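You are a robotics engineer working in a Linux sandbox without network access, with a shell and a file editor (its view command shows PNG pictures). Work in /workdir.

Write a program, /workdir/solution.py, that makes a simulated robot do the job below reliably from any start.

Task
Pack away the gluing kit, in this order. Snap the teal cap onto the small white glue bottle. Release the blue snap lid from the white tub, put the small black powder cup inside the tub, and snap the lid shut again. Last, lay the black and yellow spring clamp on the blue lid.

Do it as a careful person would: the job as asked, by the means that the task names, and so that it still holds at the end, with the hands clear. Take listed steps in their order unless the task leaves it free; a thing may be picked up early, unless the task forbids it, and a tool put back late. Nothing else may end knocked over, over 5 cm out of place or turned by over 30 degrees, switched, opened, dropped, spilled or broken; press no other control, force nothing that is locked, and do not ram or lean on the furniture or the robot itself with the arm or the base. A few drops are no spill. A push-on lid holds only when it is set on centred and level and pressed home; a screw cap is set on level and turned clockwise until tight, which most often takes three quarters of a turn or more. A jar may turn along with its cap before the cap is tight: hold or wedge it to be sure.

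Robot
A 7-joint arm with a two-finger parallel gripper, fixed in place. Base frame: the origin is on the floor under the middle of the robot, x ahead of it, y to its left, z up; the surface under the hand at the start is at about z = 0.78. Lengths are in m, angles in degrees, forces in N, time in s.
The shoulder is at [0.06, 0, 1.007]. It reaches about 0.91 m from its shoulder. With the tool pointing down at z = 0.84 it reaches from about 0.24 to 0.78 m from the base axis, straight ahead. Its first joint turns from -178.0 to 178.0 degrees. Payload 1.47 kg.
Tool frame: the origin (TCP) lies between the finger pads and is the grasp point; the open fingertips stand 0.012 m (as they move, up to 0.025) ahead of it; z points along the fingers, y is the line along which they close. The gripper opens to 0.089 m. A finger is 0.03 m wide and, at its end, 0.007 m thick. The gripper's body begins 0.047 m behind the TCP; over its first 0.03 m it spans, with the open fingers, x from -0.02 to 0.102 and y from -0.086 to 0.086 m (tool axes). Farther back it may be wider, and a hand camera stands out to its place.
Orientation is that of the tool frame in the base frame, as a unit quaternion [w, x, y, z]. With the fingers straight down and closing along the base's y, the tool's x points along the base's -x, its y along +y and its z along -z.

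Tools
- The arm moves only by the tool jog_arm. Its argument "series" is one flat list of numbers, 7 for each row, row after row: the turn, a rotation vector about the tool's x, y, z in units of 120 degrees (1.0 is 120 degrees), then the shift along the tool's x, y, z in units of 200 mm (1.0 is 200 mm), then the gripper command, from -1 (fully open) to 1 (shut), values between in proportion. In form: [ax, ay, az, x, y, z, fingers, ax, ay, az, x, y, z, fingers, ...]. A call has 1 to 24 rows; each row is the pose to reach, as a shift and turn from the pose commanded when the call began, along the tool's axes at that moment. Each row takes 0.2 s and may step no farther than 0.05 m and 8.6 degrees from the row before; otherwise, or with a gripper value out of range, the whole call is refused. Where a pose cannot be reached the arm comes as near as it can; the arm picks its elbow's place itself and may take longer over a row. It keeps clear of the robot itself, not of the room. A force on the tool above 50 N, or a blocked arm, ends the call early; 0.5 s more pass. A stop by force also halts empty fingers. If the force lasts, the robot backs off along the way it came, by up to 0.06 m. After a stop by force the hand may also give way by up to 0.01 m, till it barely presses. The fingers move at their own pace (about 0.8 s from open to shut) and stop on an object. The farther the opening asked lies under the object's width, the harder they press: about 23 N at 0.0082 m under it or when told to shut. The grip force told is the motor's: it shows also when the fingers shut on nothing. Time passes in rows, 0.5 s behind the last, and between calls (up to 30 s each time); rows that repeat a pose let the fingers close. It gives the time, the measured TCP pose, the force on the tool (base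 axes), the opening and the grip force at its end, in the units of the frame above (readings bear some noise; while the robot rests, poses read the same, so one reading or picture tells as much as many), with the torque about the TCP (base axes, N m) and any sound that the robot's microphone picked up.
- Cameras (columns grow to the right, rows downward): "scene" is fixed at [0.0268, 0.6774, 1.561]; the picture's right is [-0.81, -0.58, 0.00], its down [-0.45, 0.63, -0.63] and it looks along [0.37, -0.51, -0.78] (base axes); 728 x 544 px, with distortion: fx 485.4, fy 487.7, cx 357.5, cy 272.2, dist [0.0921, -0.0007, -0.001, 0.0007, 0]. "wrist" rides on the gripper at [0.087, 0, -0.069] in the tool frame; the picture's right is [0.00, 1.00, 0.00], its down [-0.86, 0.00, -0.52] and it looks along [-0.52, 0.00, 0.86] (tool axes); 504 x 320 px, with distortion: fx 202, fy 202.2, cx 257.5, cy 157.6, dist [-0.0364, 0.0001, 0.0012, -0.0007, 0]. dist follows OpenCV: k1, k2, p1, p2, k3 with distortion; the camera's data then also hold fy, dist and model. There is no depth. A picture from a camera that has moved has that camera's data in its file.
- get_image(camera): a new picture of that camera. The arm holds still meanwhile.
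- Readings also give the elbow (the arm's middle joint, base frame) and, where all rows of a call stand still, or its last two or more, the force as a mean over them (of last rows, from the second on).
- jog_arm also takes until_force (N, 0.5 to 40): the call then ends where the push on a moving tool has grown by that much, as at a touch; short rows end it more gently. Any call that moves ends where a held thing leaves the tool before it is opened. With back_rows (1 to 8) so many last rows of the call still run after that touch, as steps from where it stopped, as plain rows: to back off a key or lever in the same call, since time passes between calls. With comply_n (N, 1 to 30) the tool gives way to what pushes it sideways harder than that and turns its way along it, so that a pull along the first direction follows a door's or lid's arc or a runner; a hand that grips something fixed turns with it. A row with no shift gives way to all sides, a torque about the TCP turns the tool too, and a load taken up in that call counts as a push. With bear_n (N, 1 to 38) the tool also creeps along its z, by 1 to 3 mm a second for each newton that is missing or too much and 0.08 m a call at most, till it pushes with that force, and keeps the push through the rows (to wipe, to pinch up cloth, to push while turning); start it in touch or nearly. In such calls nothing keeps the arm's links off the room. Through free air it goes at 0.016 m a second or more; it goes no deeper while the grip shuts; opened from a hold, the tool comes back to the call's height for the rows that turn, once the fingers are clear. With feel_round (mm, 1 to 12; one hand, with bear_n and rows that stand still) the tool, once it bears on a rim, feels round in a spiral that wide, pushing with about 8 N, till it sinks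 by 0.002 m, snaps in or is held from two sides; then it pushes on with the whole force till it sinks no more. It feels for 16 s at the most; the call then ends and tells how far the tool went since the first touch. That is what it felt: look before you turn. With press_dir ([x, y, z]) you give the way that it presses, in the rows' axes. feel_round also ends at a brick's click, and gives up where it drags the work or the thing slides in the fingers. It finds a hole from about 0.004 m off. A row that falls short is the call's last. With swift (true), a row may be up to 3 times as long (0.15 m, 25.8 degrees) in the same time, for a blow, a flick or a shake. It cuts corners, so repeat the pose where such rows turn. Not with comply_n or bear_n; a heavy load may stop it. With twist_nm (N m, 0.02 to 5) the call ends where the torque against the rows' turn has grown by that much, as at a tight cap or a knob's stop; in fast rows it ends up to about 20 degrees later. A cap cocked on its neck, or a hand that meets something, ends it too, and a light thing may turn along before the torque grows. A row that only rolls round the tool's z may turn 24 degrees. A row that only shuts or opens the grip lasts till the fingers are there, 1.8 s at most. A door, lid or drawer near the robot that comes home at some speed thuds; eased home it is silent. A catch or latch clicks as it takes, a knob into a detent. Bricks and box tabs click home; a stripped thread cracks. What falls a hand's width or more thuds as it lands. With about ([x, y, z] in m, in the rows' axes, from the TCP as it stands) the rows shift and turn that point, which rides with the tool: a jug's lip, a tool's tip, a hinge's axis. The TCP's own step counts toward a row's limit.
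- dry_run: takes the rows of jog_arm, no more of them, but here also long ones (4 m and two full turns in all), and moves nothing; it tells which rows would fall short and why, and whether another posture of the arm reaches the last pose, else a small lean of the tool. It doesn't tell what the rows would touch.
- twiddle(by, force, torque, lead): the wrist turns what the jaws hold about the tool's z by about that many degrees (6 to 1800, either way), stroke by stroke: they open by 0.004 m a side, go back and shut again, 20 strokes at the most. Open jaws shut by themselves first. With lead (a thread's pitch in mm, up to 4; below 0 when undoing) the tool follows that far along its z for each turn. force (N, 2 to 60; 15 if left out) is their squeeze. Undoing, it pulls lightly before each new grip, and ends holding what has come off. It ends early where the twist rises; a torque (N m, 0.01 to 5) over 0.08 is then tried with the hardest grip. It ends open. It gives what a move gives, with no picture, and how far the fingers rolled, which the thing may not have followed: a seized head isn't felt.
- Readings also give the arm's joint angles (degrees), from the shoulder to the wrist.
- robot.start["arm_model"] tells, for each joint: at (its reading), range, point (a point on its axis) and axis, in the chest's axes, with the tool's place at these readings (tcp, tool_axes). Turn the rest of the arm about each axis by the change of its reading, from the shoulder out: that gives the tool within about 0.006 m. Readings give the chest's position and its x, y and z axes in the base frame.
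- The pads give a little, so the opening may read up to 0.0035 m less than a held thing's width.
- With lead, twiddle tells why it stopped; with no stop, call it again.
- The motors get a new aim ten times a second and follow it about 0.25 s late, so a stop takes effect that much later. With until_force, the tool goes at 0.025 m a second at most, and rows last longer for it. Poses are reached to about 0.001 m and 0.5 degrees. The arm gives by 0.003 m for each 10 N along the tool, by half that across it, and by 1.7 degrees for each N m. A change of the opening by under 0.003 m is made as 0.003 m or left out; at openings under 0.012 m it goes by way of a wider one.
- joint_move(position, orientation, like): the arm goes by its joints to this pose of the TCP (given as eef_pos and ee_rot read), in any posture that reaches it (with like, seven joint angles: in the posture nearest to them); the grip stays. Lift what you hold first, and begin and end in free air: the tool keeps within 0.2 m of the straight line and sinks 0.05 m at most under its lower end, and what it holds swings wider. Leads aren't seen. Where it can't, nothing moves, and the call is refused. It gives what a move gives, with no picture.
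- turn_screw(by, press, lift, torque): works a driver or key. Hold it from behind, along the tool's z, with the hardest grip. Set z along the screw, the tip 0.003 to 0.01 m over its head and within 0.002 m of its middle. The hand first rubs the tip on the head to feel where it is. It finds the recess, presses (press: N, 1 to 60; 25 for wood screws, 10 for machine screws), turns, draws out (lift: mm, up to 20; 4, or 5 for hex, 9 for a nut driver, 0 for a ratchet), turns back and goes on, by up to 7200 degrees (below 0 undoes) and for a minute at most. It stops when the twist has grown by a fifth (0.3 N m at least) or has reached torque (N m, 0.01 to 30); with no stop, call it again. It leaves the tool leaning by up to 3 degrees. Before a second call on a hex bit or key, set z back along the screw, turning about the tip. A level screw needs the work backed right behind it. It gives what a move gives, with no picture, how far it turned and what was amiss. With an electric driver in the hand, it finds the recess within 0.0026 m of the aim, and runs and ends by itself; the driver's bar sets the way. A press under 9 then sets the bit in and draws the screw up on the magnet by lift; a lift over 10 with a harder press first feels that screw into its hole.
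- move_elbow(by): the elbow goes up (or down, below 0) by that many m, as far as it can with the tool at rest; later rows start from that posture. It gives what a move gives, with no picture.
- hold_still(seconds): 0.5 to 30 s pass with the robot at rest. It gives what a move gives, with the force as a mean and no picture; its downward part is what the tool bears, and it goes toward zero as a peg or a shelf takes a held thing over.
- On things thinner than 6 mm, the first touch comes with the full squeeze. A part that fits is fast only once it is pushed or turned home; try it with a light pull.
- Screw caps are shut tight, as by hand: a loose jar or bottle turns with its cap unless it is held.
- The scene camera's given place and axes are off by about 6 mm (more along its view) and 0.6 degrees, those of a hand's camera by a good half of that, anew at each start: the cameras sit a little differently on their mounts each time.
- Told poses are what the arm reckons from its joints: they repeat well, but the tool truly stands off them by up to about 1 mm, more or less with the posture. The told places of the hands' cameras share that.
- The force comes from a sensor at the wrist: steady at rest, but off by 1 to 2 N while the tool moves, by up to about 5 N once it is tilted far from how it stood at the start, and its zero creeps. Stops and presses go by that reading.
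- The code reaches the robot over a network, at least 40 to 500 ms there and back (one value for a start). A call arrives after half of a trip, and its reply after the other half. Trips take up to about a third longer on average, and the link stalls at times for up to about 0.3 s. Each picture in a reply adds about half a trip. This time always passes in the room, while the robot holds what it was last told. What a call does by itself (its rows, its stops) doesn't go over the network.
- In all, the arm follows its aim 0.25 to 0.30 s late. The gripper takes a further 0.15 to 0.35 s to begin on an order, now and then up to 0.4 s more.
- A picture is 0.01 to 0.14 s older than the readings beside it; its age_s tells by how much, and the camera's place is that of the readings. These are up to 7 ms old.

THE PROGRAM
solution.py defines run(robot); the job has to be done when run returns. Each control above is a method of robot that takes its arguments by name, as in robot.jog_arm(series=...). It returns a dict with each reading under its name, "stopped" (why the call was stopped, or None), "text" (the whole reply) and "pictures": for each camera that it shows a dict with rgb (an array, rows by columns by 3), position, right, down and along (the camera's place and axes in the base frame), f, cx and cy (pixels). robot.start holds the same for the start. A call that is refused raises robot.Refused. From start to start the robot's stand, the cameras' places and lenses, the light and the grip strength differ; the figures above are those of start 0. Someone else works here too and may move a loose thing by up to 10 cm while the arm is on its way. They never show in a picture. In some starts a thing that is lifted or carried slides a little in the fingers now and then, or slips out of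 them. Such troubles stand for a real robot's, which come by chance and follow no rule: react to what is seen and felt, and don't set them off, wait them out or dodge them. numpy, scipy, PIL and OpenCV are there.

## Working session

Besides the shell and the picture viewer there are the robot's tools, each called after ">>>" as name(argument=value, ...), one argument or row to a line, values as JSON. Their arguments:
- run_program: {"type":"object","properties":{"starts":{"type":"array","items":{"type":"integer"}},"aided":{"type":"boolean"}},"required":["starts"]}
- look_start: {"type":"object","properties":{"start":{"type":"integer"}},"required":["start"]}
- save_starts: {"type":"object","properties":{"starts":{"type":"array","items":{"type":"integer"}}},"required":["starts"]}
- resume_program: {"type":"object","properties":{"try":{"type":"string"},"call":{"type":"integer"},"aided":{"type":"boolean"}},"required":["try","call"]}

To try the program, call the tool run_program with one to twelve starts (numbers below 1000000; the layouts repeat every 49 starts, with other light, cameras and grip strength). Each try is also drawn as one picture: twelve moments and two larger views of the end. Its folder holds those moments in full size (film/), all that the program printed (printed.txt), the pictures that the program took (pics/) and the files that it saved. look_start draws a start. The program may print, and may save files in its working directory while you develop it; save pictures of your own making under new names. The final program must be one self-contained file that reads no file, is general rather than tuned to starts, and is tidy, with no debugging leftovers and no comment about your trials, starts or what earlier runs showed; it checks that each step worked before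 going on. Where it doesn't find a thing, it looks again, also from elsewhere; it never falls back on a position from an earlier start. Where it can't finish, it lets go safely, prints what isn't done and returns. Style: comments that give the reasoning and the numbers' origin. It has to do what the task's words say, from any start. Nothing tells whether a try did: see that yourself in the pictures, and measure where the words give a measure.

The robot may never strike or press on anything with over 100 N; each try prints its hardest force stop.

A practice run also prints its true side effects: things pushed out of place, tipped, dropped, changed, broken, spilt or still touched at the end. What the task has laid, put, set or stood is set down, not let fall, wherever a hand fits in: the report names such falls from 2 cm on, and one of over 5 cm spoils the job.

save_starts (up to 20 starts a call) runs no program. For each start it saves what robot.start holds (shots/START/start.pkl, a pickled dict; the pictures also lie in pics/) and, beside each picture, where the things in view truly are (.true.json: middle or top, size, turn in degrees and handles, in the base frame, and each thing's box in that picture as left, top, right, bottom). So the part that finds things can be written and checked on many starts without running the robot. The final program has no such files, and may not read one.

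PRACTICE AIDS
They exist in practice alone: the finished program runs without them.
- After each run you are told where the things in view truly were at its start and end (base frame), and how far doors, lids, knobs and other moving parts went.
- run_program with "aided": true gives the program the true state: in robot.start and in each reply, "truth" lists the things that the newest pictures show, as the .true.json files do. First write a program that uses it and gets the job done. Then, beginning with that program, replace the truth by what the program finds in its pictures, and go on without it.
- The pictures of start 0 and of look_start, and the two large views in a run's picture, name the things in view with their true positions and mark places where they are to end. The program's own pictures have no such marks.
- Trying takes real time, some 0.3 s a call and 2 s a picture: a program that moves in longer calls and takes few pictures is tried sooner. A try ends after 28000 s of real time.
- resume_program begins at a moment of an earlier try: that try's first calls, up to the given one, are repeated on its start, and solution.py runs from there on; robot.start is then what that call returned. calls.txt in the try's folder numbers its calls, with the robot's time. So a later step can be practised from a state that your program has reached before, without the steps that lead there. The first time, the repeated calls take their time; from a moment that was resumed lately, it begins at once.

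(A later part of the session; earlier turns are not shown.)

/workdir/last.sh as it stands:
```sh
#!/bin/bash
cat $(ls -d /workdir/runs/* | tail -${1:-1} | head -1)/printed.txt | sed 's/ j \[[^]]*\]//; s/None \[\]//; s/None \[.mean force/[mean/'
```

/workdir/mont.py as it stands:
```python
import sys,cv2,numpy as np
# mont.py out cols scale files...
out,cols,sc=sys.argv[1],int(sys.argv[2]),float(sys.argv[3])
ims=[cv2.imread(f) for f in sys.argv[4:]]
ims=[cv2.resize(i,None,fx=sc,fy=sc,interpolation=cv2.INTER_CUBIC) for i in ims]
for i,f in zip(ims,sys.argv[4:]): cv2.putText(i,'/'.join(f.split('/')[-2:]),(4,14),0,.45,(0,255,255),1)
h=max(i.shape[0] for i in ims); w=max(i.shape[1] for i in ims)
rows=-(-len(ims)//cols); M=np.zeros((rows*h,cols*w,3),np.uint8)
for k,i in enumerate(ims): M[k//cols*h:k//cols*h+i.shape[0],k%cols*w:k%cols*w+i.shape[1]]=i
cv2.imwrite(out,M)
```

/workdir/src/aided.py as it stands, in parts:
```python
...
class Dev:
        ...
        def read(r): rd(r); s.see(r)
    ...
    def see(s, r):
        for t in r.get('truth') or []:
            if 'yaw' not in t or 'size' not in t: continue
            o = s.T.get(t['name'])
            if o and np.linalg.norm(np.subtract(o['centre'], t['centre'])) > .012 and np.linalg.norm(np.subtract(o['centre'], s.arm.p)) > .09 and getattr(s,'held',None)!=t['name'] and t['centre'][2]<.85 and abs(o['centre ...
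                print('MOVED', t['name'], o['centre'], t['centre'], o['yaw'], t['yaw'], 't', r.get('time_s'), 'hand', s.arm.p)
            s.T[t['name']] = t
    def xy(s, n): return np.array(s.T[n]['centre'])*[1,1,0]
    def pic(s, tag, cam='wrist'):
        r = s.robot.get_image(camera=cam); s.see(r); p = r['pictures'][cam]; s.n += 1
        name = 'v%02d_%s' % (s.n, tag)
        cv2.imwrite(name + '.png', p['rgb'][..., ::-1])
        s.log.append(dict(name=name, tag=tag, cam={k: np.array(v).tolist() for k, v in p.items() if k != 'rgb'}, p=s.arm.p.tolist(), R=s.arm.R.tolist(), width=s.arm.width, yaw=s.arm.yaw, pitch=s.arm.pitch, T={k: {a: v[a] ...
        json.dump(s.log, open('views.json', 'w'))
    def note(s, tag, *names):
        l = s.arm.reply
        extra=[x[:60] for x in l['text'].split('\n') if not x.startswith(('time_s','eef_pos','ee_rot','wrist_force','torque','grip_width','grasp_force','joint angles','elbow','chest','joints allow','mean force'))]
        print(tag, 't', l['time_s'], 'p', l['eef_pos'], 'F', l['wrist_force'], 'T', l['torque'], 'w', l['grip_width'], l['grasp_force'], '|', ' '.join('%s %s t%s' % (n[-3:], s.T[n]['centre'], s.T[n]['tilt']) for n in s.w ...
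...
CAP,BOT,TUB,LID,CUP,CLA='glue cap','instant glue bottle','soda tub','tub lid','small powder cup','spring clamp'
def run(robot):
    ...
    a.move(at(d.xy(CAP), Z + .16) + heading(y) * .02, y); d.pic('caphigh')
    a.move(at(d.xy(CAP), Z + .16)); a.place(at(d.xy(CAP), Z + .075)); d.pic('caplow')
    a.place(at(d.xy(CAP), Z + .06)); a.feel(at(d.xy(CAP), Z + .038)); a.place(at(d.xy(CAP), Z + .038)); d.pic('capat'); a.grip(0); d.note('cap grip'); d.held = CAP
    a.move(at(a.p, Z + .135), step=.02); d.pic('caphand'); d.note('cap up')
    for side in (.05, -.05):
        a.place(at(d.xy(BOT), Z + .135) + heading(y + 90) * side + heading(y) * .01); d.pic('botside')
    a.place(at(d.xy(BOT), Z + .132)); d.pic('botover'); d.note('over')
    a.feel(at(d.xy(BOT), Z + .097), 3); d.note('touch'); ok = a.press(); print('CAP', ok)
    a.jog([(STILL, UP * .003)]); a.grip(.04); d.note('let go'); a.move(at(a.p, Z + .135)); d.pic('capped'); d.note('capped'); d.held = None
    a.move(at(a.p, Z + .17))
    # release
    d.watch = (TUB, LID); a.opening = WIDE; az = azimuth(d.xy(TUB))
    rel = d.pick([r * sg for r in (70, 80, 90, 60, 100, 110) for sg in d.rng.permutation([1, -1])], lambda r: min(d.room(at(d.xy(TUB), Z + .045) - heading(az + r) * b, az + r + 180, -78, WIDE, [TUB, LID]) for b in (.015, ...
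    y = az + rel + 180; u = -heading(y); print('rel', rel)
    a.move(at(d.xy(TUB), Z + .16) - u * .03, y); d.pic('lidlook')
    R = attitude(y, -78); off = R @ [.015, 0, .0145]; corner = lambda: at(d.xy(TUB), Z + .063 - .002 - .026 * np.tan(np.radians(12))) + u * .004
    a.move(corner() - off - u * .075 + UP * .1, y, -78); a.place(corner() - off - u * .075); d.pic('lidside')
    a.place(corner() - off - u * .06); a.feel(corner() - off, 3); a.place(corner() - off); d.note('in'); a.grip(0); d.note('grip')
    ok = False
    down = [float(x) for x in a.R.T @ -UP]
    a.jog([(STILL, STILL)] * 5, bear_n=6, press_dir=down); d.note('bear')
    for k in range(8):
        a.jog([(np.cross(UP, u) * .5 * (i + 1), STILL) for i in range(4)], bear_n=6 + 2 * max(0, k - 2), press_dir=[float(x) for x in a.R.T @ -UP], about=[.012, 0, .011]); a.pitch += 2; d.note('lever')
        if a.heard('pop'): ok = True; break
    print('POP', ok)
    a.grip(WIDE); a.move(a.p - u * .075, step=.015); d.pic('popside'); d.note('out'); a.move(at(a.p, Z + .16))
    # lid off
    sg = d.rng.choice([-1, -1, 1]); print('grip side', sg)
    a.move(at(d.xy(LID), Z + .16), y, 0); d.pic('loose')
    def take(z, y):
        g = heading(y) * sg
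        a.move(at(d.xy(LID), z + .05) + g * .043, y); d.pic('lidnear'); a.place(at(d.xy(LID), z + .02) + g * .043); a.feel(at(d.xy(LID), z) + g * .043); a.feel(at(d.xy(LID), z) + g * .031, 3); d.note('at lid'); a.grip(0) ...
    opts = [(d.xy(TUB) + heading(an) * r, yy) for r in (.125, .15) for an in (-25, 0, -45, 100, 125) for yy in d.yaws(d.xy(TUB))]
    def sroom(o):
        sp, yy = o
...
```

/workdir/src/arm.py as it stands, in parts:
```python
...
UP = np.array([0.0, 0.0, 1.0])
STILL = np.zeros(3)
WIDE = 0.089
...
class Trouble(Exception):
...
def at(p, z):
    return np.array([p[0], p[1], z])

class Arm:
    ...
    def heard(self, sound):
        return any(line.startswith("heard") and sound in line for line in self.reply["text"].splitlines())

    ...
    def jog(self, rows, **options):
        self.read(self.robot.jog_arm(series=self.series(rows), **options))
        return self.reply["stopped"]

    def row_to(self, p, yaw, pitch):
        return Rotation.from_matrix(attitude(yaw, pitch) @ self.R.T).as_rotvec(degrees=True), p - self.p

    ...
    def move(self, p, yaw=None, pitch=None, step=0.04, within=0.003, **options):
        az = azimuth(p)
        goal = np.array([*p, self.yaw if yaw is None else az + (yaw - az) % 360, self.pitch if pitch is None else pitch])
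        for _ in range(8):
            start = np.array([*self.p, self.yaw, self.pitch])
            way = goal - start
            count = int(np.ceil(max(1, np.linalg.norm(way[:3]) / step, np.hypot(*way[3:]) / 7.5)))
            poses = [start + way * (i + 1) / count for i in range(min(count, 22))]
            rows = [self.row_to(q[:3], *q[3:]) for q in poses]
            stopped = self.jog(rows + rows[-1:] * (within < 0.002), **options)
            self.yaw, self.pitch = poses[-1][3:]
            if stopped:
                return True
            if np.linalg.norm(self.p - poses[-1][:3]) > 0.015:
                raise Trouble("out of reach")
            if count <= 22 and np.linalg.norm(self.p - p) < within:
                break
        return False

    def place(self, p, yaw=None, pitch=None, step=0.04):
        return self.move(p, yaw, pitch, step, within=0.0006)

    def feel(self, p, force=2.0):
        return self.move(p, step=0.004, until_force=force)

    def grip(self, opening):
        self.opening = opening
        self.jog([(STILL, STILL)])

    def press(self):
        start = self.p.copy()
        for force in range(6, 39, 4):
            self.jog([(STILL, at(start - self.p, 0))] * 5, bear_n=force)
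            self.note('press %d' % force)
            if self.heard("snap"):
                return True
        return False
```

```bash
cd /workdir; ./last.sh | cut -c1-220; d=$(ls -d runs/* | tail -1); python3 mont.py pics/m1.png 3 1.2 runs/022_start2/v*_{lidside,popside,loose,lidnear,lidhand}.png $d/v01_a.png
```

```text
start t 106.7 p [0.407, 0.1769, 0.8256] F [1.3, -0.2, 8.3] T [0.23, 0.11, 0.03] w 0.0788 22.3 | tub [0.404, 0.193, 0.815] t0 lid [0.404, 0.193, 0.849] t1 ['heard: pop']
still t 108.3 p [0.407, 0.1769, 0.8256] F [1.1, -0.1, 8.2] T [0.15, 0.1, 0.06] w 0.0788 21.6 | tub [0.404, 0.193, 0.815] t0 lid [0.404, 0.193, 0.849] t1 
open t 110.1 p [0.4069, 0.1767, 0.8256] F [0.5, -0.1, 0.2] T [0.05, -0.1, 0.04] w 0.0883 0.0 | tub [0.404, 0.193, 0.815] t0 lid [0.404, 0.193, 0.848] t0 ['heard: snap']
back t 111.0 p [0.4097, 0.1572, 0.823] F [0.4, 0.0, -0.3] T [0.12, -0.09, 0.04] w 0.0883 0.1 | tub [0.404, 0.193, 0.815] t0 lid [0.404, 0.193, 0.848] t0 
back t 111.8 p [0.4159, 0.1179, 0.8223] F [0.3, -0.3, 0.3] T [0.04, -0.12, 0.0] w 0.0883 0.0 | tub [0.404, 0.193, 0.815] t0 lid [0.404, 0.193, 0.848] t0 
touch t 120.1 p [0.4054, 0.1928, 0.8769] F [0.5, -0.2, 0.6] T [0.02, 0.05, 0.0] w 0.0 16.3 | tub [0.405, 0.193, 0.815] t0 lid [0.405, 0.194, 0.848] t0 ['stopped in row 5: the force on the tool changed by as much a']
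```

View /workdir/pics/m1.png

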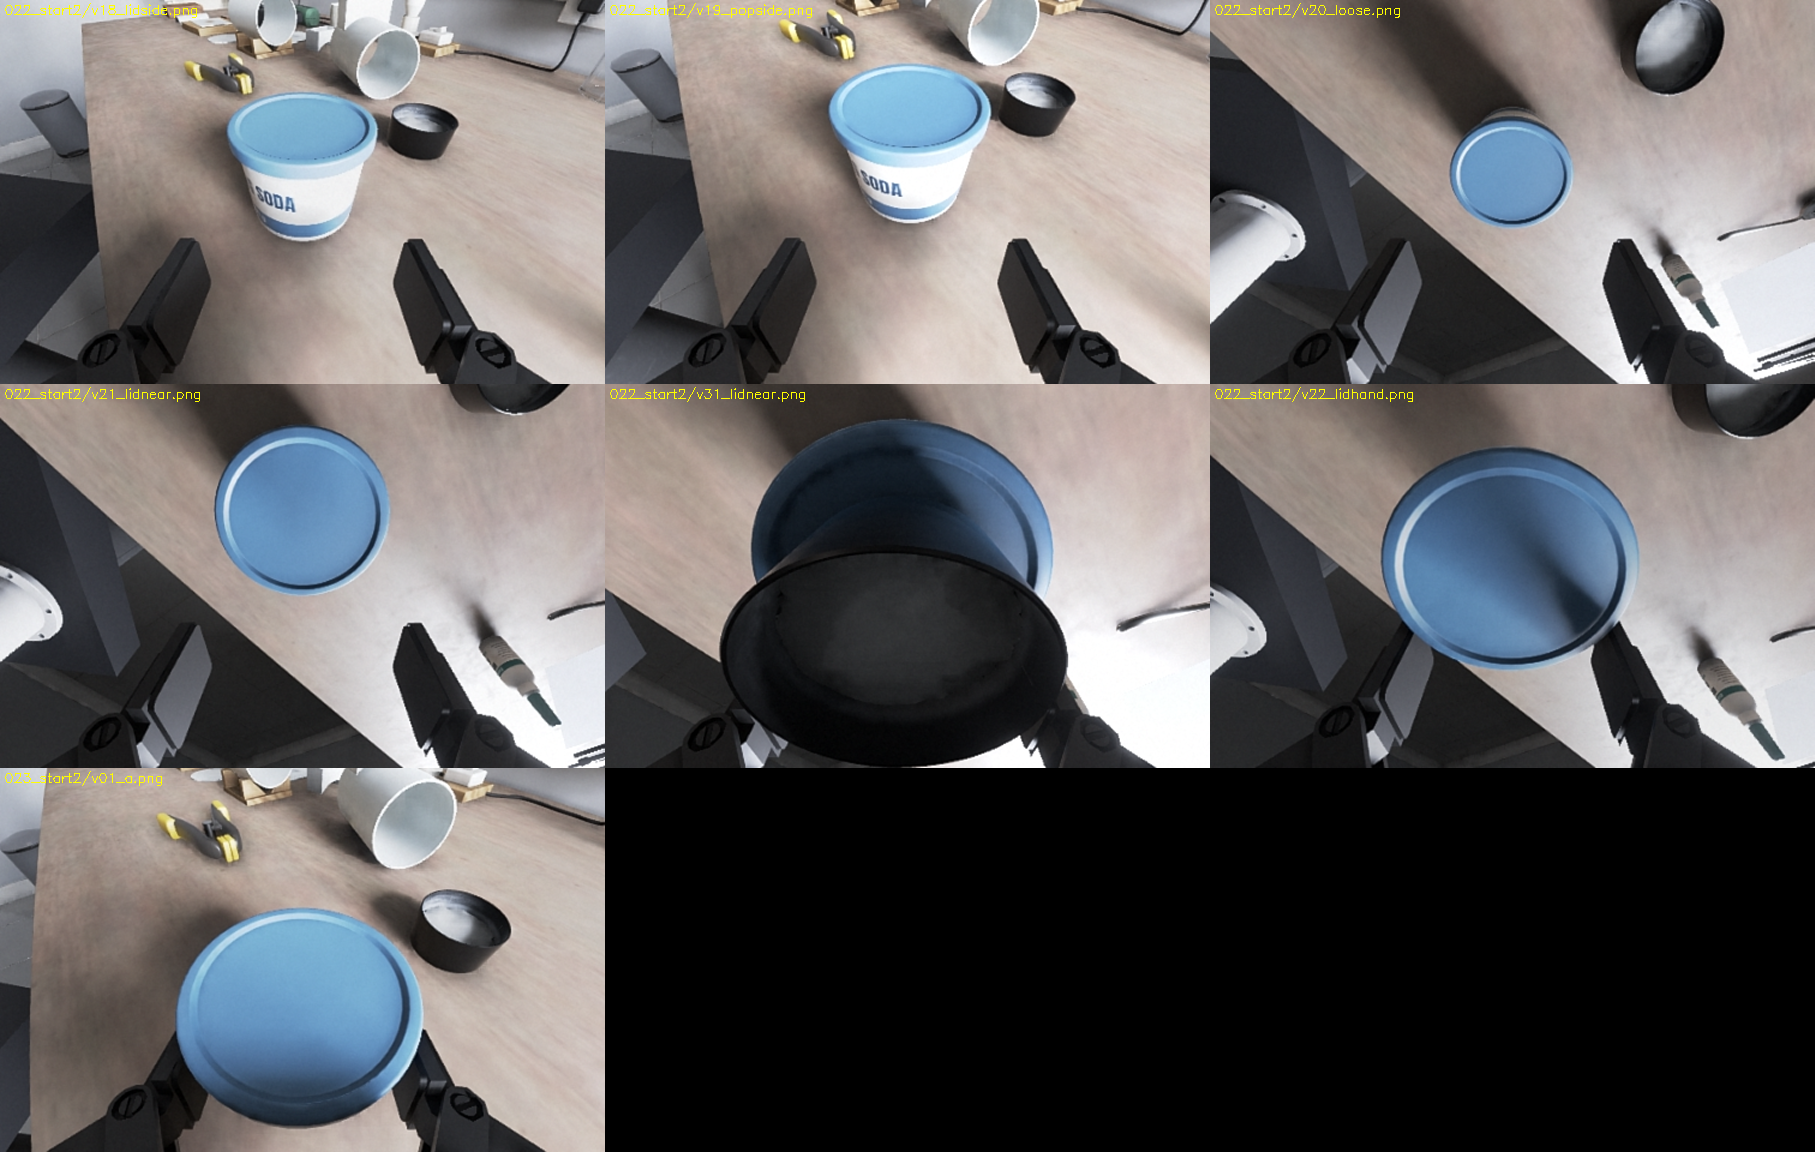

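```bash
cd /workdir; cat src/arm.py > solution.py; sed '/^def run/,$d' src/aided.py >> solution.py; cat >> solution.py <<'EOF'
def run(robot):
    d = Dev(robot); a = d.arm; Z = .78; d.watch=(TUB,LID); a.opening=0
    u=a.R[:,2]*[1,1,0]; u/=np.linalg.norm(u); a.yaw=np.degrees(np.arctan2(-u[1],-u[0]))%360; a.pitch=-70
    d.note('start')
    for k in range(4):
        a.jog([(np.cross(UP, u) * .5 * (i + 1), STILL) for i in range(4)], bear_n=8, press_dir=[float(x) for x in a.R.T @ -UP], about=[.012, 0, .011]); a.pitch += 2; d.note('lever'); d.pic('l')
    a.grip(WIDE); d.note('open'); d.pic('b'); a.jog([(STILL,-u*.02)]); d.note('back'); a.jog([(STILL,-u*.04)]); d.note('back'); d.pic('c')
    a.move(at(a.p,Z+.16)); a.move(at(d.xy(LID),Z+.13),a.yaw,0); a.grip(0); a.move(at(a.p,Z+.11)); a.feel(at(a.p,Z+.09)); d.note('touch')
EOF
```

```text
(no output)
```

>>> resume_program(
  try="022_start2",
  call=87,
  aided=true,
)

```text
start 2: the program ran to its end; ended at 124 s after 18 calls; force stops 0; side effects: soda tub/cap is still touched; picture: runs/024_start2/film.png
truly, at the start (base frame, m): instant glue bottle middle [0.643, 0.064, 0.823], turned -45.0 degrees; soda tub middle [0.403, 0.191, 0.815], turned -45.0 degrees; small powder cup middle [0.509, 0.297, 0.796], turned -45.0 degrees; spring clamp middle [0.25, 0.46, 0.792], turned -45.0 degrees; tub lid middle [0.403, 0.191, 0.848], turned -45.0 degrees; marked pipe middle [0.24, 0.636, 0.848], turned -45.0 degrees; pipe cradle middle [0.24, 0.636, 0.798], turned -45.0 degrees; pipe lamp body middle [0.458, 0.473, 0.836], turned -69.0 degrees
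truly, at the end (base frame, m): instant glue bottle middle [0.642, 0.064, 0.823], turned -45.0 degrees; soda tub middle [0.405, 0.193, 0.815], turned -46.0 degrees; small powder cup middle [0.509, 0.297, 0.796], turned -45.0 degrees; tub lid middle [0.405, 0.193, 0.849], turned -44.0 degrees; glue cap middle [0.642, 0.064, 0.86], turned -50.0 degrees; pipe lamp body middle [0.458, 0.473, 0.836], turned -69.0 degrees; teaspoon middle [0.739, 0.152, 0.787], turned 37.0 degrees
start t 106.7 p [0.407, 0.1769, 0.8256] F [1.3, -0.2, 8.3] T [0.23, 0.11, 0.03] w 0.0788 22.3 | tub [0.404, 0.193, 0.815] t0 lid [0.404, 0.193, 0.849] t1 ['heard: pop']
lever t 108.2 p [0.4071, 0.1765, 0.8259] F [0.3, -0.2, 8.2] T [0.25, 0.06, 0.04] w 0.0788 22.2 | tub [0.404, 0.193, 0.815] t0 lid [0.404, 0.193, 0.85] t0 
lever t 109.7 p [0.4071, 0.1761, 0.8262] F [0.5, -0.2, 7.7] T [0.29, 0.03, 0.03] w 0.0788 21.8 | tub [0.404, 0.193, 0.815] t0 lid [0.404, 0.193, 0.85] t1 
lever t 111.1 p [0.4072, 0.1757, 0.8265] F [0.6, -0.3, 7.3] T [0.21, 0.05, 0.0] w 0.0788 21.5 | tub [0.404, 0.193, 0.815] t0 lid [0.404, 0.193, 0.85] t2 
lever t 112.6 p [0.4073, 0.1756, 0.8268] F [0.7, -0.1, 7.3] T [0.25, 0.19, 0.03] w 0.0788 21.8 | tub [0.405, 0.193, 0.815] t0 lid [0.404, 0.193, 0.851] t2 
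open t 114.6 p [0.4073, 0.1755, 0.8268] F [0.5, 0.0, 0.0] T [0.06, -0.08, 0.04] w 0.0883 0.1 | tub [0.404, 0.193, 0.815] t0 lid [0.405, 0.193, 0.849] t0 
back t 115.5 p [0.4097, 0.1559, 0.8234] F [0.6, -0.1, 0.2] T [0.06, -0.07, 0.04] w 0.0883 0.1 | tub [0.404, 0.193, 0.815] t0 lid [0.405, 0.193, 0.849] t0 
back t 116.2 p [0.4158, 0.1165, 0.8237] F [0.7, 0.4, 0.2] T [0.02, -0.07, 0.07] w 0.0883 0.1 | tub [0.404, 0.193, 0.815] t0 lid [0.405, 0.193, 0.849] t0 
touch t 124.3 p [0.4052, 0.1929, 0.8784] F [0.5, -0.2, 0.8] T [0.02, 0.04, 0.0] w 0.0 15.8 | tub [0.405, 0.193, 0.815] t0 lid [0.405, 0.193, 0.849] t0 ['stopped in row 5: the force on the tool changed by as much a']
```

```bash
cd /workdir; python3 - <<'EOF'
s=open('src/arm.py').read()
old=s[s.index("        for _ in range(8):\n"):s.index("    def place(")]
new='''        tries = 0
        while tries < 3:
            start = np.array([*self.p, self.yaw, self.pitch])
            way = goal - start
            count = int(np.ceil(max(1, np.linalg.norm(way[:3]) / step, np.hypot(*way[3:]) / 7.5)))
            poses = [start + way * (i + 1) / count for i in range(min(count, 22))]
            rows = [self.row_to(q[:3], *q[3:]) for q in poses]
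            stopped = self.jog(rows + rows[-1:] * (within < 0.002), **options)
            self.yaw, self.pitch = poses[-1][3:]
            if stopped:
                return True
            if np.linalg.norm(self.p - poses[-1][:3]) > 0.02:
                raise Trouble("out of reach")
            if count <= 22:
                tries += 1
                if np.linalg.norm(self.p - p) < within:
                    break
        return False

'''
s=s.replace(old,new)
old=s[s.index("    def press(self):"):]
new='''    def press(self):
        start = self.p.copy()
        for force in range(6, 39, 4):
            self.jog([(STILL, at(start - self.p, 0))] * 5, bear_n=force)
            snapped = self.heard("snap")
            if snapped or force > 30:
                self.note('press %d' % force)
            if snapped:
                break
        self.jog([(STILL, STILL)] * 8, bear_n=1)
        self.note('eased')
        return snapped
'''
s=s.replace(old,new)
open('src/arm.py','w').write(s)
s=open('src/aided.py').read()
s=s.replace("""        if a.heard('pop'): ok = True; break
    print('POP', ok)
    a.grip(WIDE);""","""        if a.heard('pop'): ok = True; break
    print('POP', ok, k)
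    a.jog([(np.cross(UP, u) * .5 * (i + 1), STILL) for i in range(16)], bear_n=6, press_dir=[float(x) for x in a.R.T @ -UP], about=[.012, 0, .011]); a.pitch += 8; d.note('lever on')
    a.grip(WIDE); d.note('open');""").replace("a.jog([(STILL, UP * .003)]); a.grip(.04)","a.grip(.04)").replace("a.pitch += 2; d.note('lever')","a.pitch += 2")
s=s.replace("        for t in r.get('truth') or []:\n","        h=[x for x in r['text'].split('\\n') if x.startswith('heard') or 'left the tool' in x]\n        if h: print('SOUND', r.get('time_s'), h)\n        for t in r.get('truth') or []:\n")
open('src/aided.py','w').write(s)
EOF
cat src/arm.py src/aided.py > solution.py
```

```text
(no output)
```

>>> run_program(
  starts=[1,2,3,4,5,6],
  aided=true,
)

```text
start 1: the program ran to its end; ended at 259 s after 179 calls; force stops 0; side effects: none; picture: runs/025_start1/film.png
truly, at the start (base frame, m): instant glue bottle middle [0.679, 0.029, 0.823], turned -45.0 degrees; soda tub middle [0.438, 0.156, 0.815], turned -45.0 degrees; small powder cup middle [0.544, 0.262, 0.796], turned -45.0 degrees; spring clamp middle [0.285, 0.425, 0.792], turned -45.0 degrees; tub lid middle [0.438, 0.156, 0.848], turned -45.0 degrees; marked pipe middle [0.276, 0.601, 0.848], turned -45.0 degrees; pipe lamp body middle [0.494, 0.437, 0.836], turned -69.0 degrees; pipe cradle middle [0.276, 0.601, 0.798], turned -45.0 degrees
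truly, at the end (base frame, m): instant glue bottle middle [0.675, 0.029, 0.823], turned -44.0 degrees; soda tub middle [0.441, 0.157, 0.815], turned -45.0 degrees; spring clamp middle [0.455, 0.174, 0.865], turned -43.0 degrees; tub lid middle [0.441, 0.157, 0.848], turned -45.0 degrees; glue cap middle [0.675, 0.029, 0.86], turned -41.0 degrees; pipe lamp body middle [0.494, 0.437, 0.836], turned -69.0 degrees; teaspoon middle [0.774, 0.117, 0.787], turned 37.0 degrees
truly, parts that move: test lamp switch turns from -12 (shut) to 12 (open) degrees: -12 at the start, -12 to -12 on the way, -12 at the end
]
cup in t 176.4 p [0.3953, 0.1972, 0.9148] F [0.0, -0.2, 0.0] T [0.03, 0.03, 0.01] w 0.0216 0.0 | cup [0.441, 0.157, 0.806] t3 tub [0.44, 0.157, 0.815] t0 
at lid t 188.6 p [0.5661, 0.0755, 0.7969] F [0.2, 0.0, -0.5] T [0.01, 0.06, 0.01] w 0.0887 0.0 | lid [0.554, 0.104, 0.785] t0 tub [0.44, 0.157, 0.815] t0 
lid grip t 190.5 p [0.5658, 0.0749, 0.797] F [0.2, 0.0, -0.5] T [-0.01, 0.05, 0.01] w 0.086 26.2 | lid [0.554, 0.103, 0.785] t0 tub [0.44, 0.157, 0.815] t0 
lid up t 192.2 p [0.5663, 0.0754, 0.8897] F [0.1, -0.1, -0.4] T [0.01, 0.06, 0.0] w 0.086 26.7 | lid [0.555, 0.104, 0.877] t1 tub [0.44, 0.157, 0.815] t0 
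lid down t 198.2 p [0.452, 0.129, 0.8617] F [0.4, -0.1, 0.5] T [0.02, 0.04, 0.02] w 0.086 26.2 | lid [0.44, 0.158, 0.849] t0 tub [0.44, 0.158, 0.815] t0 ['stopped in row 5: the force on the tool changed by as much a']
lid on t 203.0 p [0.4292, 0.1865, 0.9052] F [0.1, 0.2, -0.5] T [-0.02, 0.05, 0.01] w 0.0887 0.1 | lid [0.441, 0.158, 0.849] t0 tub [0.44, 0.158, 0.815] t0 
touch t 211.1 p [0.4411, 0.1582, 0.8785] F [0.1, 0.1, 0.7] T [-0.02, 0.05, 0.01] w 0.0 21.1 | lid [0.441, 0.158, 0.849] t0 tub [0.441, 0.158, 0.815] t0 ['stopped in row 5: the force on the tool changed by as much a']
SOUND 218.3 ['heard: snap']
press 18 t 218.3 p [0.4413, 0.1584, 0.8769] F [-4.0, -2.0, 17.9] T [-0.09, 0.11, 0.0] w 0.0 21.0 | lid [0.441, 0.158, 0.848] t0 tub [0.441, 0.158, 0.815] t0 ['heard: snap']
eased t 220.6 p [0.4397, 0.1573, 0.8772] F [-0.2, -0.3, 2.4] T [-0.01, 0.05, -0.01] w 0.0 20.9 | lid [0.44, 0.157, 0.848] t0 tub [0.44, 0.157, 0.815] t0 
LID True
retouch t 223.5 p [0.4397, 0.1574, 0.8774] F [0.2, 0.1, 0.3] T [0.01, 0.02, 0.01] w 0.0 20.6 | lid [0.44, 0.157, 0.848] t0 tub [0.44, 0.157, 0.815] t0 ['stopped in row 5: the force on the tool changed by as much a']
clamp yaw -45.0
clamp grip t 243.2 p [0.2854, 0.3981, 0.8052] F [0.3, 0.0, 0.1] T [0.01, 0.06, 0.01] w 0.0585 27.0 | amp [0.286, 0.428, 0.793] t2 lid [0.44, 0.157, 0.848] t0 
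clamp up t 245.0 p [0.2859, 0.3979, 0.9054] F [0.2, -0.2, -1.4] T [0.01, 0.04, 0.0] w 0.0585 26.8 | amp [0.287, 0.428, 0.894] t2 lid [0.44, 0.157, 0.848] t0 
laid t 254.5 p [0.4547, 0.1431, 0.8781] F [0.4, -0.8, 0.4] T [0.04, 0.08, 0.01] w 0.0585 27.1 | amp [0.455, 0.173, 0.866] t1 lid [0.441, 0.157, 0.848] t0 ['stopped in row 7: the force on the tool changed by as much a']
end t 259.0 p [0.4838, 0.1138, 0.9799] F [0.0, -0.4, -0.5] T [0.04, 0.04, 0.0] w 0.0748 0.1 | amp [0.455, 0.174, 0.865] t3 lid [0.441, 0.157, 0.848] t0

start 2: the program crashed; ended at 157 s after 126 calls; force stops 0; side effects: soda cup is still touched; picture: runs/025_start2/film.png
truly, at the start (base frame, m): instant glue bottle middle [0.643, 0.064, 0.823], turned -45.0 degrees; soda tub middle [0.403, 0.191, 0.815], turned -45.0 degrees; small powder cup middle [0.509, 0.297, 0.796], turned -45.0 degrees; spring clamp middle [0.25, 0.46, 0.792], turned -45.0 degrees; tub lid middle [0.403, 0.191, 0.848], turned -45.0 degrees; marked pipe middle [0.24, 0.636, 0.848], turned -45.0 degrees; pipe cradle middle [0.24, 0.636, 0.798], turned -45.0 degrees; pipe lamp body middle [0.458, 0.473, 0.836], turned -69.0 degrees
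truly, at the end (base frame, m): instant glue bottle middle [0.641, 0.065, 0.823], turned -46.0 degrees; soda tub middle [0.402, 0.226, 0.815], turned -54.0 degrees; small powder cup middle [0.402, 0.227, 0.869], turned -45.0 degrees; spring clamp middle [0.25, 0.46, 0.792], turned -45.0 degrees; tub lid middle [0.402, 0.226, 0.848], turned -58.0 degrees; glue cap middle [0.641, 0.065, 0.86], turned -51.0 degrees; pipe lamp body middle [0.458, 0.473, 0.836], turned -69.0 degrees; teaspoon middle [0.739, 0.152, 0.787], turned 37.0 degrees; eraser middle [0.848, 0.269, 0.786], turned 25.0 degrees
truly, parts that move: test lamp switch turns from -12 (shut) to 12 (open) degrees: -12 at the start, -12 to -12 on the way, -12 at the end
81, 0.1624, 0.8854] F [0.3, -0.2, 0.0] T [0.03, 0.03, 0.0] w 0.0 16.0 | tub [0.398, 0.223, 0.815] t0 lid [0.398, 0.223, 0.849] t0 
lid set t 119.1 p [0.5217, 0.1099, 0.8043] F [0.5, -0.2, 0.3] T [0.03, 0.06, 0.0] w 0.0 16.0 | tub [0.398, 0.223, 0.815] t0 lid [0.398, 0.223, 0.849] t0 ['stopped in row 5: the force on the tool changed by as much a']
parked t 123.1 p [0.5224, 0.1015, 0.9405] F [0.4, 0.1, -0.4] T [-0.01, 0.06, 0.0] w 0.0888 0.0 | tub [0.398, 0.223, 0.815] t0 lid [0.398, 0.223, 0.849] t0 
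spread t 137.1 p [0.5086, 0.2969, 0.8242] F [0.4, 0.4, -0.5] T [-0.05, 0.05, 0.0] w 0.0356 0.1 | cup [0.509, 0.297, 0.796] t0 tub [0.398, 0.223, 0.815] t0 
cup up t 138.9 p [0.5084, 0.2971, 0.908] F [0.4, 0.2, -0.6] T [-0.02, 0.05, 0.0] w 0.0356 0.0 | cup [0.509, 0.297, 0.88] t0 tub [0.398, 0.223, 0.815] t0 
over t 144.3 p [0.3974, 0.2225, 0.9047] F [0.6, 0.1, -0.9] T [-0.01, 0.09, 0.0] w 0.0356 0.1 | cup [0.397, 0.223, 0.877] t0 tub [0.398, 0.223, 0.815] t0 
cup down t 145.7 p [0.3973, 0.2224, 0.8979] F [0.4, 0.2, -0.5] T [-0.02, 0.05, 0.0] w 0.0356 0.0 | cup [0.397, 0.222, 0.873] t0 tub [0.398, 0.223, 0.815] t0 ['stopped in row 4: the force on the tool changed by as much a']
cup in t 148.7 p [0.349, 0.2586, 0.9155] F [0.6, 0.2, 0.3] T [-0.04, 0.1, 0.0] w 0.0224 0.1 | cup [0.397, 0.223, 0.87] t0 tub [0.398, 0.223, 0.815] t0 
SOUND 157.0 ['heard: snap']
Traceback (most recent call last):
  File "solution.py", line 219, in run
    a.move(at(d.xy(LID), Z + .16) + g * .03, yl); d.pic('lidlook2'); take(Z + .016, yl)
                                                                     ~~~~^^^^^^^^^^^^^^
  File "solution.py", line 199, in take
    a.move(at(d.xy(LID), z + .05) + g * .043, y); d.pic('lidnear'); a.place(at(d.xy(LID), z + .02) + g * .043); a.feel(at(d.xy(LID), z) + g * .043); a.feel(at(d.xy(LID), z) + g * .031, 3); d.note('at lid'); a.grip(0); d.note('lid grip'); d.held = LID
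                                                                    ~~~~~~~^^^^^^^^^^^^^^^^^^^^^^^^^^^^^^^^^^^
  File "solution.py", line 84, in place
    return self.move(p, yaw, pitch, step, within=0.0006)
           ~~~~~~~~~^^^^^^^^^^^^^^^^^^^^^^^^^^^^^^^^^^^^
  File "solution.py", line 76, in move
    raise Trouble("out of reach")
<run_path>.Trouble: out of reach

start 3: the program ran to its end; ended at 274 s after 195 calls; force stops 0; side effects: none; picture: runs/025_start3/film.png
truly, at the start (base frame, m): instant glue bottle middle [0.643, 0.134, 0.823], turned -45.0 degrees; soda tub middle [0.403, 0.262, 0.815], turned -45.0 degrees; small powder cup middle [0.509, 0.368, 0.796], turned -45.0 degrees; spring clamp middle [0.25, 0.531, 0.792], turned -45.0 degrees; tub lid middle [0.403, 0.262, 0.848], turned -45.0 degrees; pipe lamp body middle [0.459, 0.543, 0.836], turned -69.0 degrees
truly, at the end (base frame, m): instant glue bottle middle [0.64, 0.133, 0.823], turned -45.0 degrees; soda tub middle [0.402, 0.263, 0.815], turned -44.0 degrees; spring clamp middle [0.413, 0.282, 0.865], turned -44.0 degrees; tub lid middle [0.402, 0.263, 0.848], turned -42.0 degrees; glue cap middle [0.64, 0.133, 0.86], turned -46.0 degrees; pipe lamp body middle [0.459, 0.543, 0.836], turned -69.0 degrees; teaspoon middle [0.739, 0.223, 0.787], turned 37.0 degrees
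truly, parts that move: test lamp switch turns from -12 (shut) to 12 (open) degrees: -12 at the start, -12 to -12 on the way, -12 at the end
0.9154] F [-0.4, 0.4, 0.1] T [-0.07, -0.07, 0.01] w 0.0215 0.0 | cup [0.407, 0.264, 0.806] t3 tub [0.405, 0.264, 0.815] t0 
at lid t 205.6 p [0.5163, 0.1806, 0.7963] F [-0.3, -0.1, -0.1] T [0.0, -0.07, 0.01] w 0.0884 0.0 | lid [0.518, 0.211, 0.785] t0 tub [0.405, 0.264, 0.815] t0 
lid grip t 207.6 p [0.5163, 0.1805, 0.7968] F [-0.2, 0.1, 0.3] T [-0.01, -0.06, 0.0] w 0.0853 27.4 | lid [0.517, 0.211, 0.785] t0 tub [0.405, 0.264, 0.815] t0 
lid up t 209.3 p [0.5166, 0.1801, 0.8902] F [-0.4, -0.1, 0.2] T [-0.01, -0.06, 0.0] w 0.0853 27.2 | lid [0.518, 0.211, 0.878] t0 tub [0.405, 0.264, 0.815] t0 
lid down t 216.4 p [0.4039, 0.2331, 0.8617] F [-0.5, -0.1, 1.0] T [0.0, -0.06, 0.01] w 0.0853 27.1 | lid [0.405, 0.264, 0.849] t0 tub [0.405, 0.264, 0.815] t0 ['stopped in row 5: the force on the tool changed by as much a']
lid on t 220.7 p [0.4067, 0.2942, 0.9048] F [-0.2, 0.4, 0.0] T [-0.05, -0.06, 0.0] w 0.0887 0.1 | lid [0.405, 0.264, 0.849] t0 tub [0.405, 0.264, 0.815] t0 
touch t 225.5 p [0.405, 0.2637, 0.8784] F [-0.1, -0.4, 1.3] T [0.0, -0.03, 0.01] w 0.0 22.2 | lid [0.405, 0.264, 0.849] t0 tub [0.405, 0.264, 0.815] t0 ['stopped in row 5: the force on the tool changed by as much a']
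SOUND 237.2 ['heard: snap']
press 30 t 237.2 p [0.4055, 0.2638, 0.877] F [-4.2, -4.5, 29.7] T [-0.25, 0.05, 0.01] w 0.0 21.9 | lid [0.406, 0.265, 0.848] t0 tub [0.406, 0.265, 0.815] t0 ['heard: snap']
eased t 239.4 p [0.401, 0.2614, 0.8775] F [-0.3, 0.0, 1.0] T [-0.02, -0.07, 0.01] w 0.0 21.8 | lid [0.402, 0.262, 0.848] t0 tub [0.402, 0.262, 0.815] t0 
LID True
retouch t 242.1 p [0.4014, 0.2615, 0.8774] F [-0.5, -0.2, 0.8] T [-0.04, -0.05, 0.01] w 0.0 21.8 | lid [0.402, 0.262, 0.848] t0 tub [0.402, 0.262, 0.815] t0 ['stopped in row 6: the force on the tool changed by as much a']
clamp yaw -45.0
clamp grip t 259.6 p [0.2522, 0.5044, 0.8065] F [-0.4, -0.4, 2.7] T [-0.07, -0.01, 0.02] w 0.058 27.9 | amp [0.251, 0.536, 0.793] t1 lid [0.402, 0.262, 0.848] t0 
clamp up t 261.3 p [0.252, 0.5032, 0.9051] F [0.0, -0.1, -0.8] T [-0.02, -0.03, 0.0] w 0.058 27.3 | amp [0.251, 0.535, 0.891] t2 lid [0.402, 0.262, 0.848] t0 
laid t 269.6 p [0.4169, 0.2474, 0.8785] F [-0.5, -0.4, 0.4] T [-0.02, -0.08, 0.01] w 0.0571 25.8 | amp [0.413, 0.281, 0.866] t2 lid [0.402, 0.263, 0.848] t0 ['stopped in row 7: the force on the tool changed by as much a']
end t 273.8 p [0.4448, 0.2207, 0.9798] F [-0.2, -0.1, 0.1] T [-0.01, -0.03, 0.0] w 0.0748 0.0 | amp [0.413, 0.282, 0.865] t3 lid [0.402, 0.263, 0.848] t0

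start 4: the program ran to its end; ended at 300 s after 183 calls; force stops 0; side effects: none; picture: runs/025_start4/film.png
truly, at the start (base frame, m): instant glue bottle middle [0.679, 0.099, 0.823], turned -45.0 degrees; soda tub middle [0.438, 0.226, 0.815], turned -45.0 degrees; small powder cup middle [0.544, 0.333, 0.796], turned -45.0 degrees; spring clamp middle [0.285, 0.495, 0.792], turned -45.0 degrees; tub lid middle [0.438, 0.226, 0.848], turned -45.0 degrees; glue cap middle [0.608, 0.029, 0.794], turned -45.0 degrees
truly, at the end (base frame, m): instant glue bottle middle [0.676, 0.099, 0.823], turned -45.0 degrees; soda tub middle [0.438, 0.228, 0.815], turned -46.0 degrees; spring clamp middle [0.453, 0.246, 0.865], turned -43.0 degrees; tub lid middle [0.438, 0.228, 0.848], turned -48.0 degrees; pipe lamp body middle [0.494, 0.508, 0.836], turned -69.0 degrees; glue cap middle [0.676, 0.099, 0.86], turned -44.0 degrees; marked pipe middle [0.276, 0.672, 0.848], turned -45.0 degrees; teaspoon middle [0.774, 0.188, 0.787], turned 37.0 degrees
truly, parts that move: kitchen scale tare button slides from 0 (shut) to 2 (open) mm: -0 at the start, -0 to -0 on the way, -0 at the end; test lamp switch turns from -12 (shut) to 12 (open) degrees: -12 at the start, -12 to -12 on the way, -12 at the end
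03.7 p [0.4138, 0.1745, 0.9147] F [0.1, -0.1, 0.0] T [0.0, 0.03, -0.01] w 0.0217 0.1 | cup [0.44, 0.229, 0.806] t3 tub [0.439, 0.229, 0.815] t0 
at lid t 219.2 p [0.549, 0.1467, 0.7963] F [-0.2, -0.1, -0.1] T [0.01, -0.03, -0.01] w 0.0889 0.1 | lid [0.554, 0.177, 0.785] t0 tub [0.439, 0.229, 0.815] t0 
lid grip t 221.2 p [0.5494, 0.1462, 0.7965] F [0.1, -0.1, -0.1] T [0.0, 0.02, -0.01] w 0.0859 27.8 | lid [0.554, 0.176, 0.785] t0 tub [0.439, 0.229, 0.815] t0 
lid up t 223.1 p [0.5496, 0.1462, 0.8891] F [0.1, -0.7, -0.1] T [0.1, 0.04, -0.01] w 0.0859 27.6 | lid [0.554, 0.176, 0.878] t1 tub [0.439, 0.229, 0.815] t0 
lid down t 232.6 p [0.4344, 0.1992, 0.8611] F [-0.1, -0.4, 0.9] T [0.05, 0.0, -0.01] w 0.0859 27.8 | lid [0.439, 0.229, 0.85] t0 tub [0.439, 0.229, 0.815] t0 ['stopped in row 5: the force on the tool changed by as much a']
lid on t 238.1 p [0.4452, 0.2585, 0.9048] F [0.1, -0.1, 0.1] T [0.01, 0.01, 0.0] w 0.0889 0.1 | lid [0.44, 0.229, 0.849] t0 tub [0.439, 0.229, 0.815] t0 
touch t 246.8 p [0.4402, 0.2286, 0.878] F [0.1, -0.1, 0.8] T [0.02, 0.05, -0.01] w 0.0 21.9 | lid [0.44, 0.23, 0.849] t0 tub [0.44, 0.23, 0.815] t0 ['stopped in row 5: the force on the tool changed by as much a']
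SOUND 258.3 ['heard: snap']
press 26 t 258.3 p [0.4406, 0.229, 0.8765] F [-5.1, -1.2, 25.3] T [-0.14, 0.15, -0.02] w 0.0 22.5 | lid [0.44, 0.23, 0.848] t0 tub [0.44, 0.23, 0.815] t0 ['heard: snap']
eased t 260.8 p [0.4371, 0.2263, 0.8772] F [0.0, -0.2, 0.7] T [0.02, 0.09, -0.02] w 0.0 21.5 | lid [0.437, 0.227, 0.848] t0 tub [0.437, 0.227, 0.815] t0 
LID True
retouch t 264.0 p [0.4375, 0.2261, 0.8772] F [0.4, -0.5, 0.4] T [0.03, 0.03, 0.0] w 0.0 21.7 | lid [0.438, 0.228, 0.848] t0 tub [0.438, 0.228, 0.815] t0 ['stopped in row 5: the force on the tool changed by as much a']
clamp yaw 135.0
clamp grip t 281.2 p [0.2867, 0.4682, 0.806] F [0.7, -0.7, 2.6] T [0.06, 0.02, -0.01] w 0.0585 27.8 | amp [0.287, 0.5, 0.793] t2 lid [0.438, 0.228, 0.848] t0 
clamp up t 283.2 p [0.2865, 0.4671, 0.9051] F [0.2, -0.3, -0.9] T [0.03, 0.03, -0.01] w 0.0585 27.7 | amp [0.286, 0.499, 0.892] t2 lid [0.438, 0.228, 0.848] t0 
laid t 293.8 p [0.4529, 0.2137, 0.8789] F [0.1, -0.7, 0.3] T [0.05, 0.06, -0.01] w 0.0585 27.8 | amp [0.453, 0.245, 0.866] t2 lid [0.438, 0.228, 0.848] t0 ['stopped in row 7: the force on the tool changed by as much a']
end t 299.0 p [0.3962, 0.2707, 0.9804] F [0.1, 0.0, 0.3] T [0.01, 0.02, -0.01] w 0.0749 0.0 | amp [0.453, 0.246, 0.865] t3 lid [0.438, 0.228, 0.848] t0

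start 5: the program ran to its end; ended at 251 s after 182 calls; force stops 0; side effects: none; picture: runs/025_start5/film.png
truly, at the start (base frame, m): instant glue bottle middle [0.714, 0.135, 0.823], turned -45.0 degrees; soda tub middle [0.474, 0.262, 0.815], turned -45.0 degrees; small powder cup middle [0.58, 0.368, 0.796], turned -45.0 degrees; spring clamp middle [0.32, 0.531, 0.792], turned -45.0 degrees; tub lid middle [0.474, 0.262, 0.848], turned -45.0 degrees; glue cap middle [0.643, 0.064, 0.794], turned -45.0 degrees
truly, at the end (base frame, m): instant glue bottle middle [0.71, 0.134, 0.823], turned -45.0 degrees; soda tub middle [0.474, 0.265, 0.815], turned -44.0 degrees; spring clamp middle [0.488, 0.281, 0.865], turned -43.0 degrees; tub lid middle [0.474, 0.265, 0.848], turned -49.0 degrees; pipe lamp body middle [0.529, 0.543, 0.836], turned -69.0 degrees; marked pipe middle [0.311, 0.707, 0.848], turned -45.0 degrees; teaspoon middle [0.81, 0.223, 0.787], turned 37.0 degrees
truly, parts that move: kitchen scale tare button slides from 0 (shut) to 2 (open) mm: -0 at the start, -0 to -0 on the way, -0 at the end
 in t 186.8 p [0.4318, 0.2221, 0.9149] F [0.2, 0.8, 0.3] T [-0.11, 0.03, -0.01] w 0.0224 0.0 | cup [0.475, 0.264, 0.806] t3 tub [0.475, 0.265, 0.815] t0 
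at lid t 196.5 p [0.6175, 0.213, 0.7962] F [-0.1, 0.1, -0.3] T [0.0, 0.0, 0.0] w 0.0888 0.0 | lid [0.587, 0.212, 0.785] t0 tub [0.475, 0.265, 0.815] t0 
lid grip t 198.3 p [0.6179, 0.2129, 0.7966] F [-0.2, 0.1, 0.1] T [0.0, -0.02, 0.01] w 0.0861 27.3 | lid [0.587, 0.212, 0.785] t0 tub [0.475, 0.265, 0.815] t0 
lid up t 200.0 p [0.6186, 0.2136, 0.8901] F [-0.1, 0.2, 0.1] T [-0.02, -0.01, 0.0] w 0.0861 27.6 | lid [0.588, 0.212, 0.879] t1 tub [0.475, 0.265, 0.815] t0 
lid down t 206.0 p [0.5046, 0.2667, 0.8659] F [0.0, 0.2, 0.1] T [-0.03, 0.01, 0.0] w 0.0855 26.7 | lid [0.473, 0.266, 0.854] t1 tub [0.475, 0.265, 0.815] t0 ['stopped in row 4: the force on the tool changed by as much a']
lid on t 210.0 p [0.445, 0.2644, 0.9053] F [-0.2, 0.0, 0.0] T [0.02, 0.01, 0.0] w 0.0888 0.1 | lid [0.475, 0.265, 0.849] t0 tub [0.475, 0.265, 0.815] t0 
touch t 217.0 p [0.4752, 0.2645, 0.8785] F [-0.1, 0.2, 0.7] T [-0.04, 0.04, 0.0] w 0.0 22.0 | lid [0.475, 0.265, 0.849] t0 tub [0.475, 0.265, 0.815] t0 ['stopped in row 5: the force on the tool changed by as much a']
SOUND 222.0 ['heard: snap']
press 14 t 222.0 p [0.4754, 0.2649, 0.877] F [-1.9, -1.0, 12.7] T [-0.06, 0.15, 0.0] w 0.0 21.6 | lid [0.475, 0.265, 0.848] t0 tub [0.475, 0.265, 0.815] t0 ['heard: snap']
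eased t 224.3 p [0.4738, 0.2638, 0.8773] F [0.3, 0.3, 0.3] T [-0.05, 0.08, 0.0] w 0.0 22.2 | lid [0.474, 0.264, 0.848] t0 tub [0.474, 0.264, 0.815] t0 
LID True
retouch t 226.9 p [0.4735, 0.264, 0.8773] F [0.1, 0.4, 0.9] T [-0.01, 0.01, 0.0] w 0.0 21.7 | lid [0.474, 0.264, 0.848] t0 tub [0.474, 0.264, 0.815] t0 ['stopped in row 5: the force on the tool changed by as much a']
clamp yaw 135.0
clamp grip t 238.8 p [0.3214, 0.5039, 0.8054] F [0.1, 0.1, 0.2] T [-0.02, 0.04, 0.0] w 0.0584 27.9 | amp [0.322, 0.534, 0.793] t1 lid [0.474, 0.264, 0.848] t0 
clamp up t 240.5 p [0.321, 0.5031, 0.9052] F [0.2, 0.4, -0.6] T [-0.07, 0.03, 0.0] w 0.0584 28.0 | amp [0.322, 0.534, 0.893] t1 lid [0.474, 0.264, 0.848] t0 
laid t 246.6 p [0.4882, 0.2502, 0.8783] F [0.4, 0.4, -0.2] T [-0.02, 0.03, 0.0] w 0.0584 27.7 | amp [0.489, 0.281, 0.866] t1 lid [0.474, 0.265, 0.848] t0 ['stopped in row 7: the force on the tool changed by as much a']
end t 250.9 p [0.4315, 0.3069, 0.9802] F [0.0, -0.2, 0.3] T [0.04, 0.02, 0.0] w 0.0749 0.0 | amp [0.488, 0.281, 0.865] t3 lid [0.474, 0.265, 0.848] t0

start 6: the program ran to its end; ended at 271 s after 197 calls; force stops 1, the hardest at 82 N; side effects: spilled 26 ml or g; something was spilt; picture: runs/025_start6/film.png
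truly, at the start (base frame, m): instant glue bottle middle [0.679, 0.029, 0.823], turned -45.0 degrees; soda tub middle [0.438, 0.156, 0.815], turned -45.0 degrees; small powder cup middle [0.544, 0.262, 0.796], turned -45.0 degrees; spring clamp middle [0.285, 0.425, 0.792], turned -45.0 degrees; tub lid middle [0.438, 0.156, 0.848], turned -45.0 degrees; pipe lamp body middle [0.494, 0.437, 0.836], turned -69.0 degrees; marked pipe middle [0.276, 0.601, 0.848], turned -45.0 degrees; pipe cradle middle [0.276, 0.601, 0.798], turned -45.0 degrees; bracket box middle [0.399, 0.654, 0.8], turned -37.0 degrees
truly, at the end (base frame, m): instant glue bottle middle [0.677, 0.029, 0.823], turned -42.0 degrees; soda tub middle [0.416, 0.19, 0.815], turned -66.0 degrees; small powder cup middle [0.438, 0.295, 0.811], turned -6.0 degrees; spring clamp middle [0.326, 0.392, 0.792], turned -85.0 degrees; tub lid middle [0.416, 0.19, 0.848], turned -56.0 degrees; glue cap middle [0.676, 0.029, 0.861], turned -76.0 degrees; pipe lamp body middle [0.494, 0.437, 0.836], turned -69.0 degrees; teaspoon middle [0.774, 0.117, 0.787], turned 37.0 degrees
truly, parts that move: test lamp switch turns from -12 (shut) to 12 (open) degrees: -12 at the start, -12 to -12 on the way, -12 at the end
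 lid [0.442, 0.199, 0.849] t2 tub [0.441, 0.2, 0.816] t2 ['stops so far: 1, the hardest at 82 N', 'stopped in row 2: the force on the tool changed by as much a']
lid on t 212.0 p [0.427, 0.1685, 0.9045] F [0.6, -0.6, -0.4] T [0.07, 0.1, 0.01] w 0.0884 0.1 | lid [0.426, 0.198, 0.848] t0 tub [0.426, 0.198, 0.815] t0 ['stops so far: 1, the hardest at 82 N']
touch t 219.4 p [0.4263, 0.1977, 0.8774] F [0.9, -0.3, 1.1] T [0.02, 0.13, 0.0] w 0.0 21.8 | lid [0.427, 0.198, 0.848] t0 tub [0.427, 0.198, 0.815] t0 ['stops so far: 1, the hardest at 82 N', 'stopped in row 5: the force on the tool changed by as much a']
press 34 t 233.2 p [0.4272, 0.1982, 0.8768] F [-1.8, -1.3, 34.5] T [-0.23, 0.16, 0.01] w 0.0 22.2 | lid [0.428, 0.199, 0.848] t0 tub [0.428, 0.199, 0.815] t0 ['stops so far: 1, the hardest at 82 N']
press 38 t 234.9 p [0.4272, 0.1982, 0.8768] F [-1.8, -1.7, 37.8] T [-0.26, 0.15, 0.02] w 0.0 22.4 | lid [0.428, 0.199, 0.848] t0 tub [0.428, 0.199, 0.815] t0 ['stops so far: 1, the hardest at 82 N']
eased t 237.2 p [0.4197, 0.1935, 0.8773] F [0.8, -0.4, 0.5] T [0.05, 0.16, 0.01] w 0.0 17.3 | lid [0.42, 0.195, 0.848] t0 tub [0.42, 0.195, 0.815] t0 ['stops so far: 1, the hardest at 82 N']
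LID False
retouch t 239.9 p [0.4199, 0.1941, 0.8775] F [1.2, -0.3, -0.1] T [0.07, 0.14, 0.01] w 0.0 18.2 | lid [0.421, 0.195, 0.848] t0 tub [0.421, 0.195, 0.815] t0 ['stops so far: 1, the hardest at 82 N', 'stopped in row 6: the force on the tool changed by as much a']
clamp yaw -45.0
SOUND 255.2 ['stopped in row 1: the held thing left the tool; the commanded pose is now the measured one']
clamp grip t 255.2 p [0.2866, 0.3994, 0.8272] F [0.4, -0.4, 1.4] T [-0.01, 0.15, 0.01] w 0.0 22.7 | amp [0.325, 0.392, 0.793] t1 lid [0.421, 0.195, 0.848] t0 ['stops so far: 1, the hardest at 82 N', 'stopped in row 1: the held thing left the tool; the commande']
clamp up t 256.8 p [0.2866, 0.3997, 0.9045] F [1.0, 0.2, 0.3] T [-0.03, 0.15, 0.0] w 0.0 22.7 | amp [0.326, 0.392, 0.792] t2 lid [0.421, 0.195, 0.848] t0 ['stops so far: 1, the hardest at 82 N']
laid t 265.5 p [0.4352, 0.1814, 0.8775] F [1.1, -0.2, 0.5] T [0.04, 0.12, 0.0] w 0.0 21.9 | amp [0.326, 0.392, 0.792] t2 lid [0.422, 0.195, 0.848] t0 ['stops so far: 1, the hardest at 82 N', 'stopped in row 7: the force on the tool changed by as much a']
end t 270.7 p [0.4587, 0.1476, 0.9801] F [0.7, -0.3, 0.5] T [0.04, 0.12, 0.01] w 0.0749 0.0 | amp [0.326, 0.392, 0.792] t2 lid [0.416, 0.19, 0.848] t0 ['stops so far: 1, the hardest at 82 N']
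```

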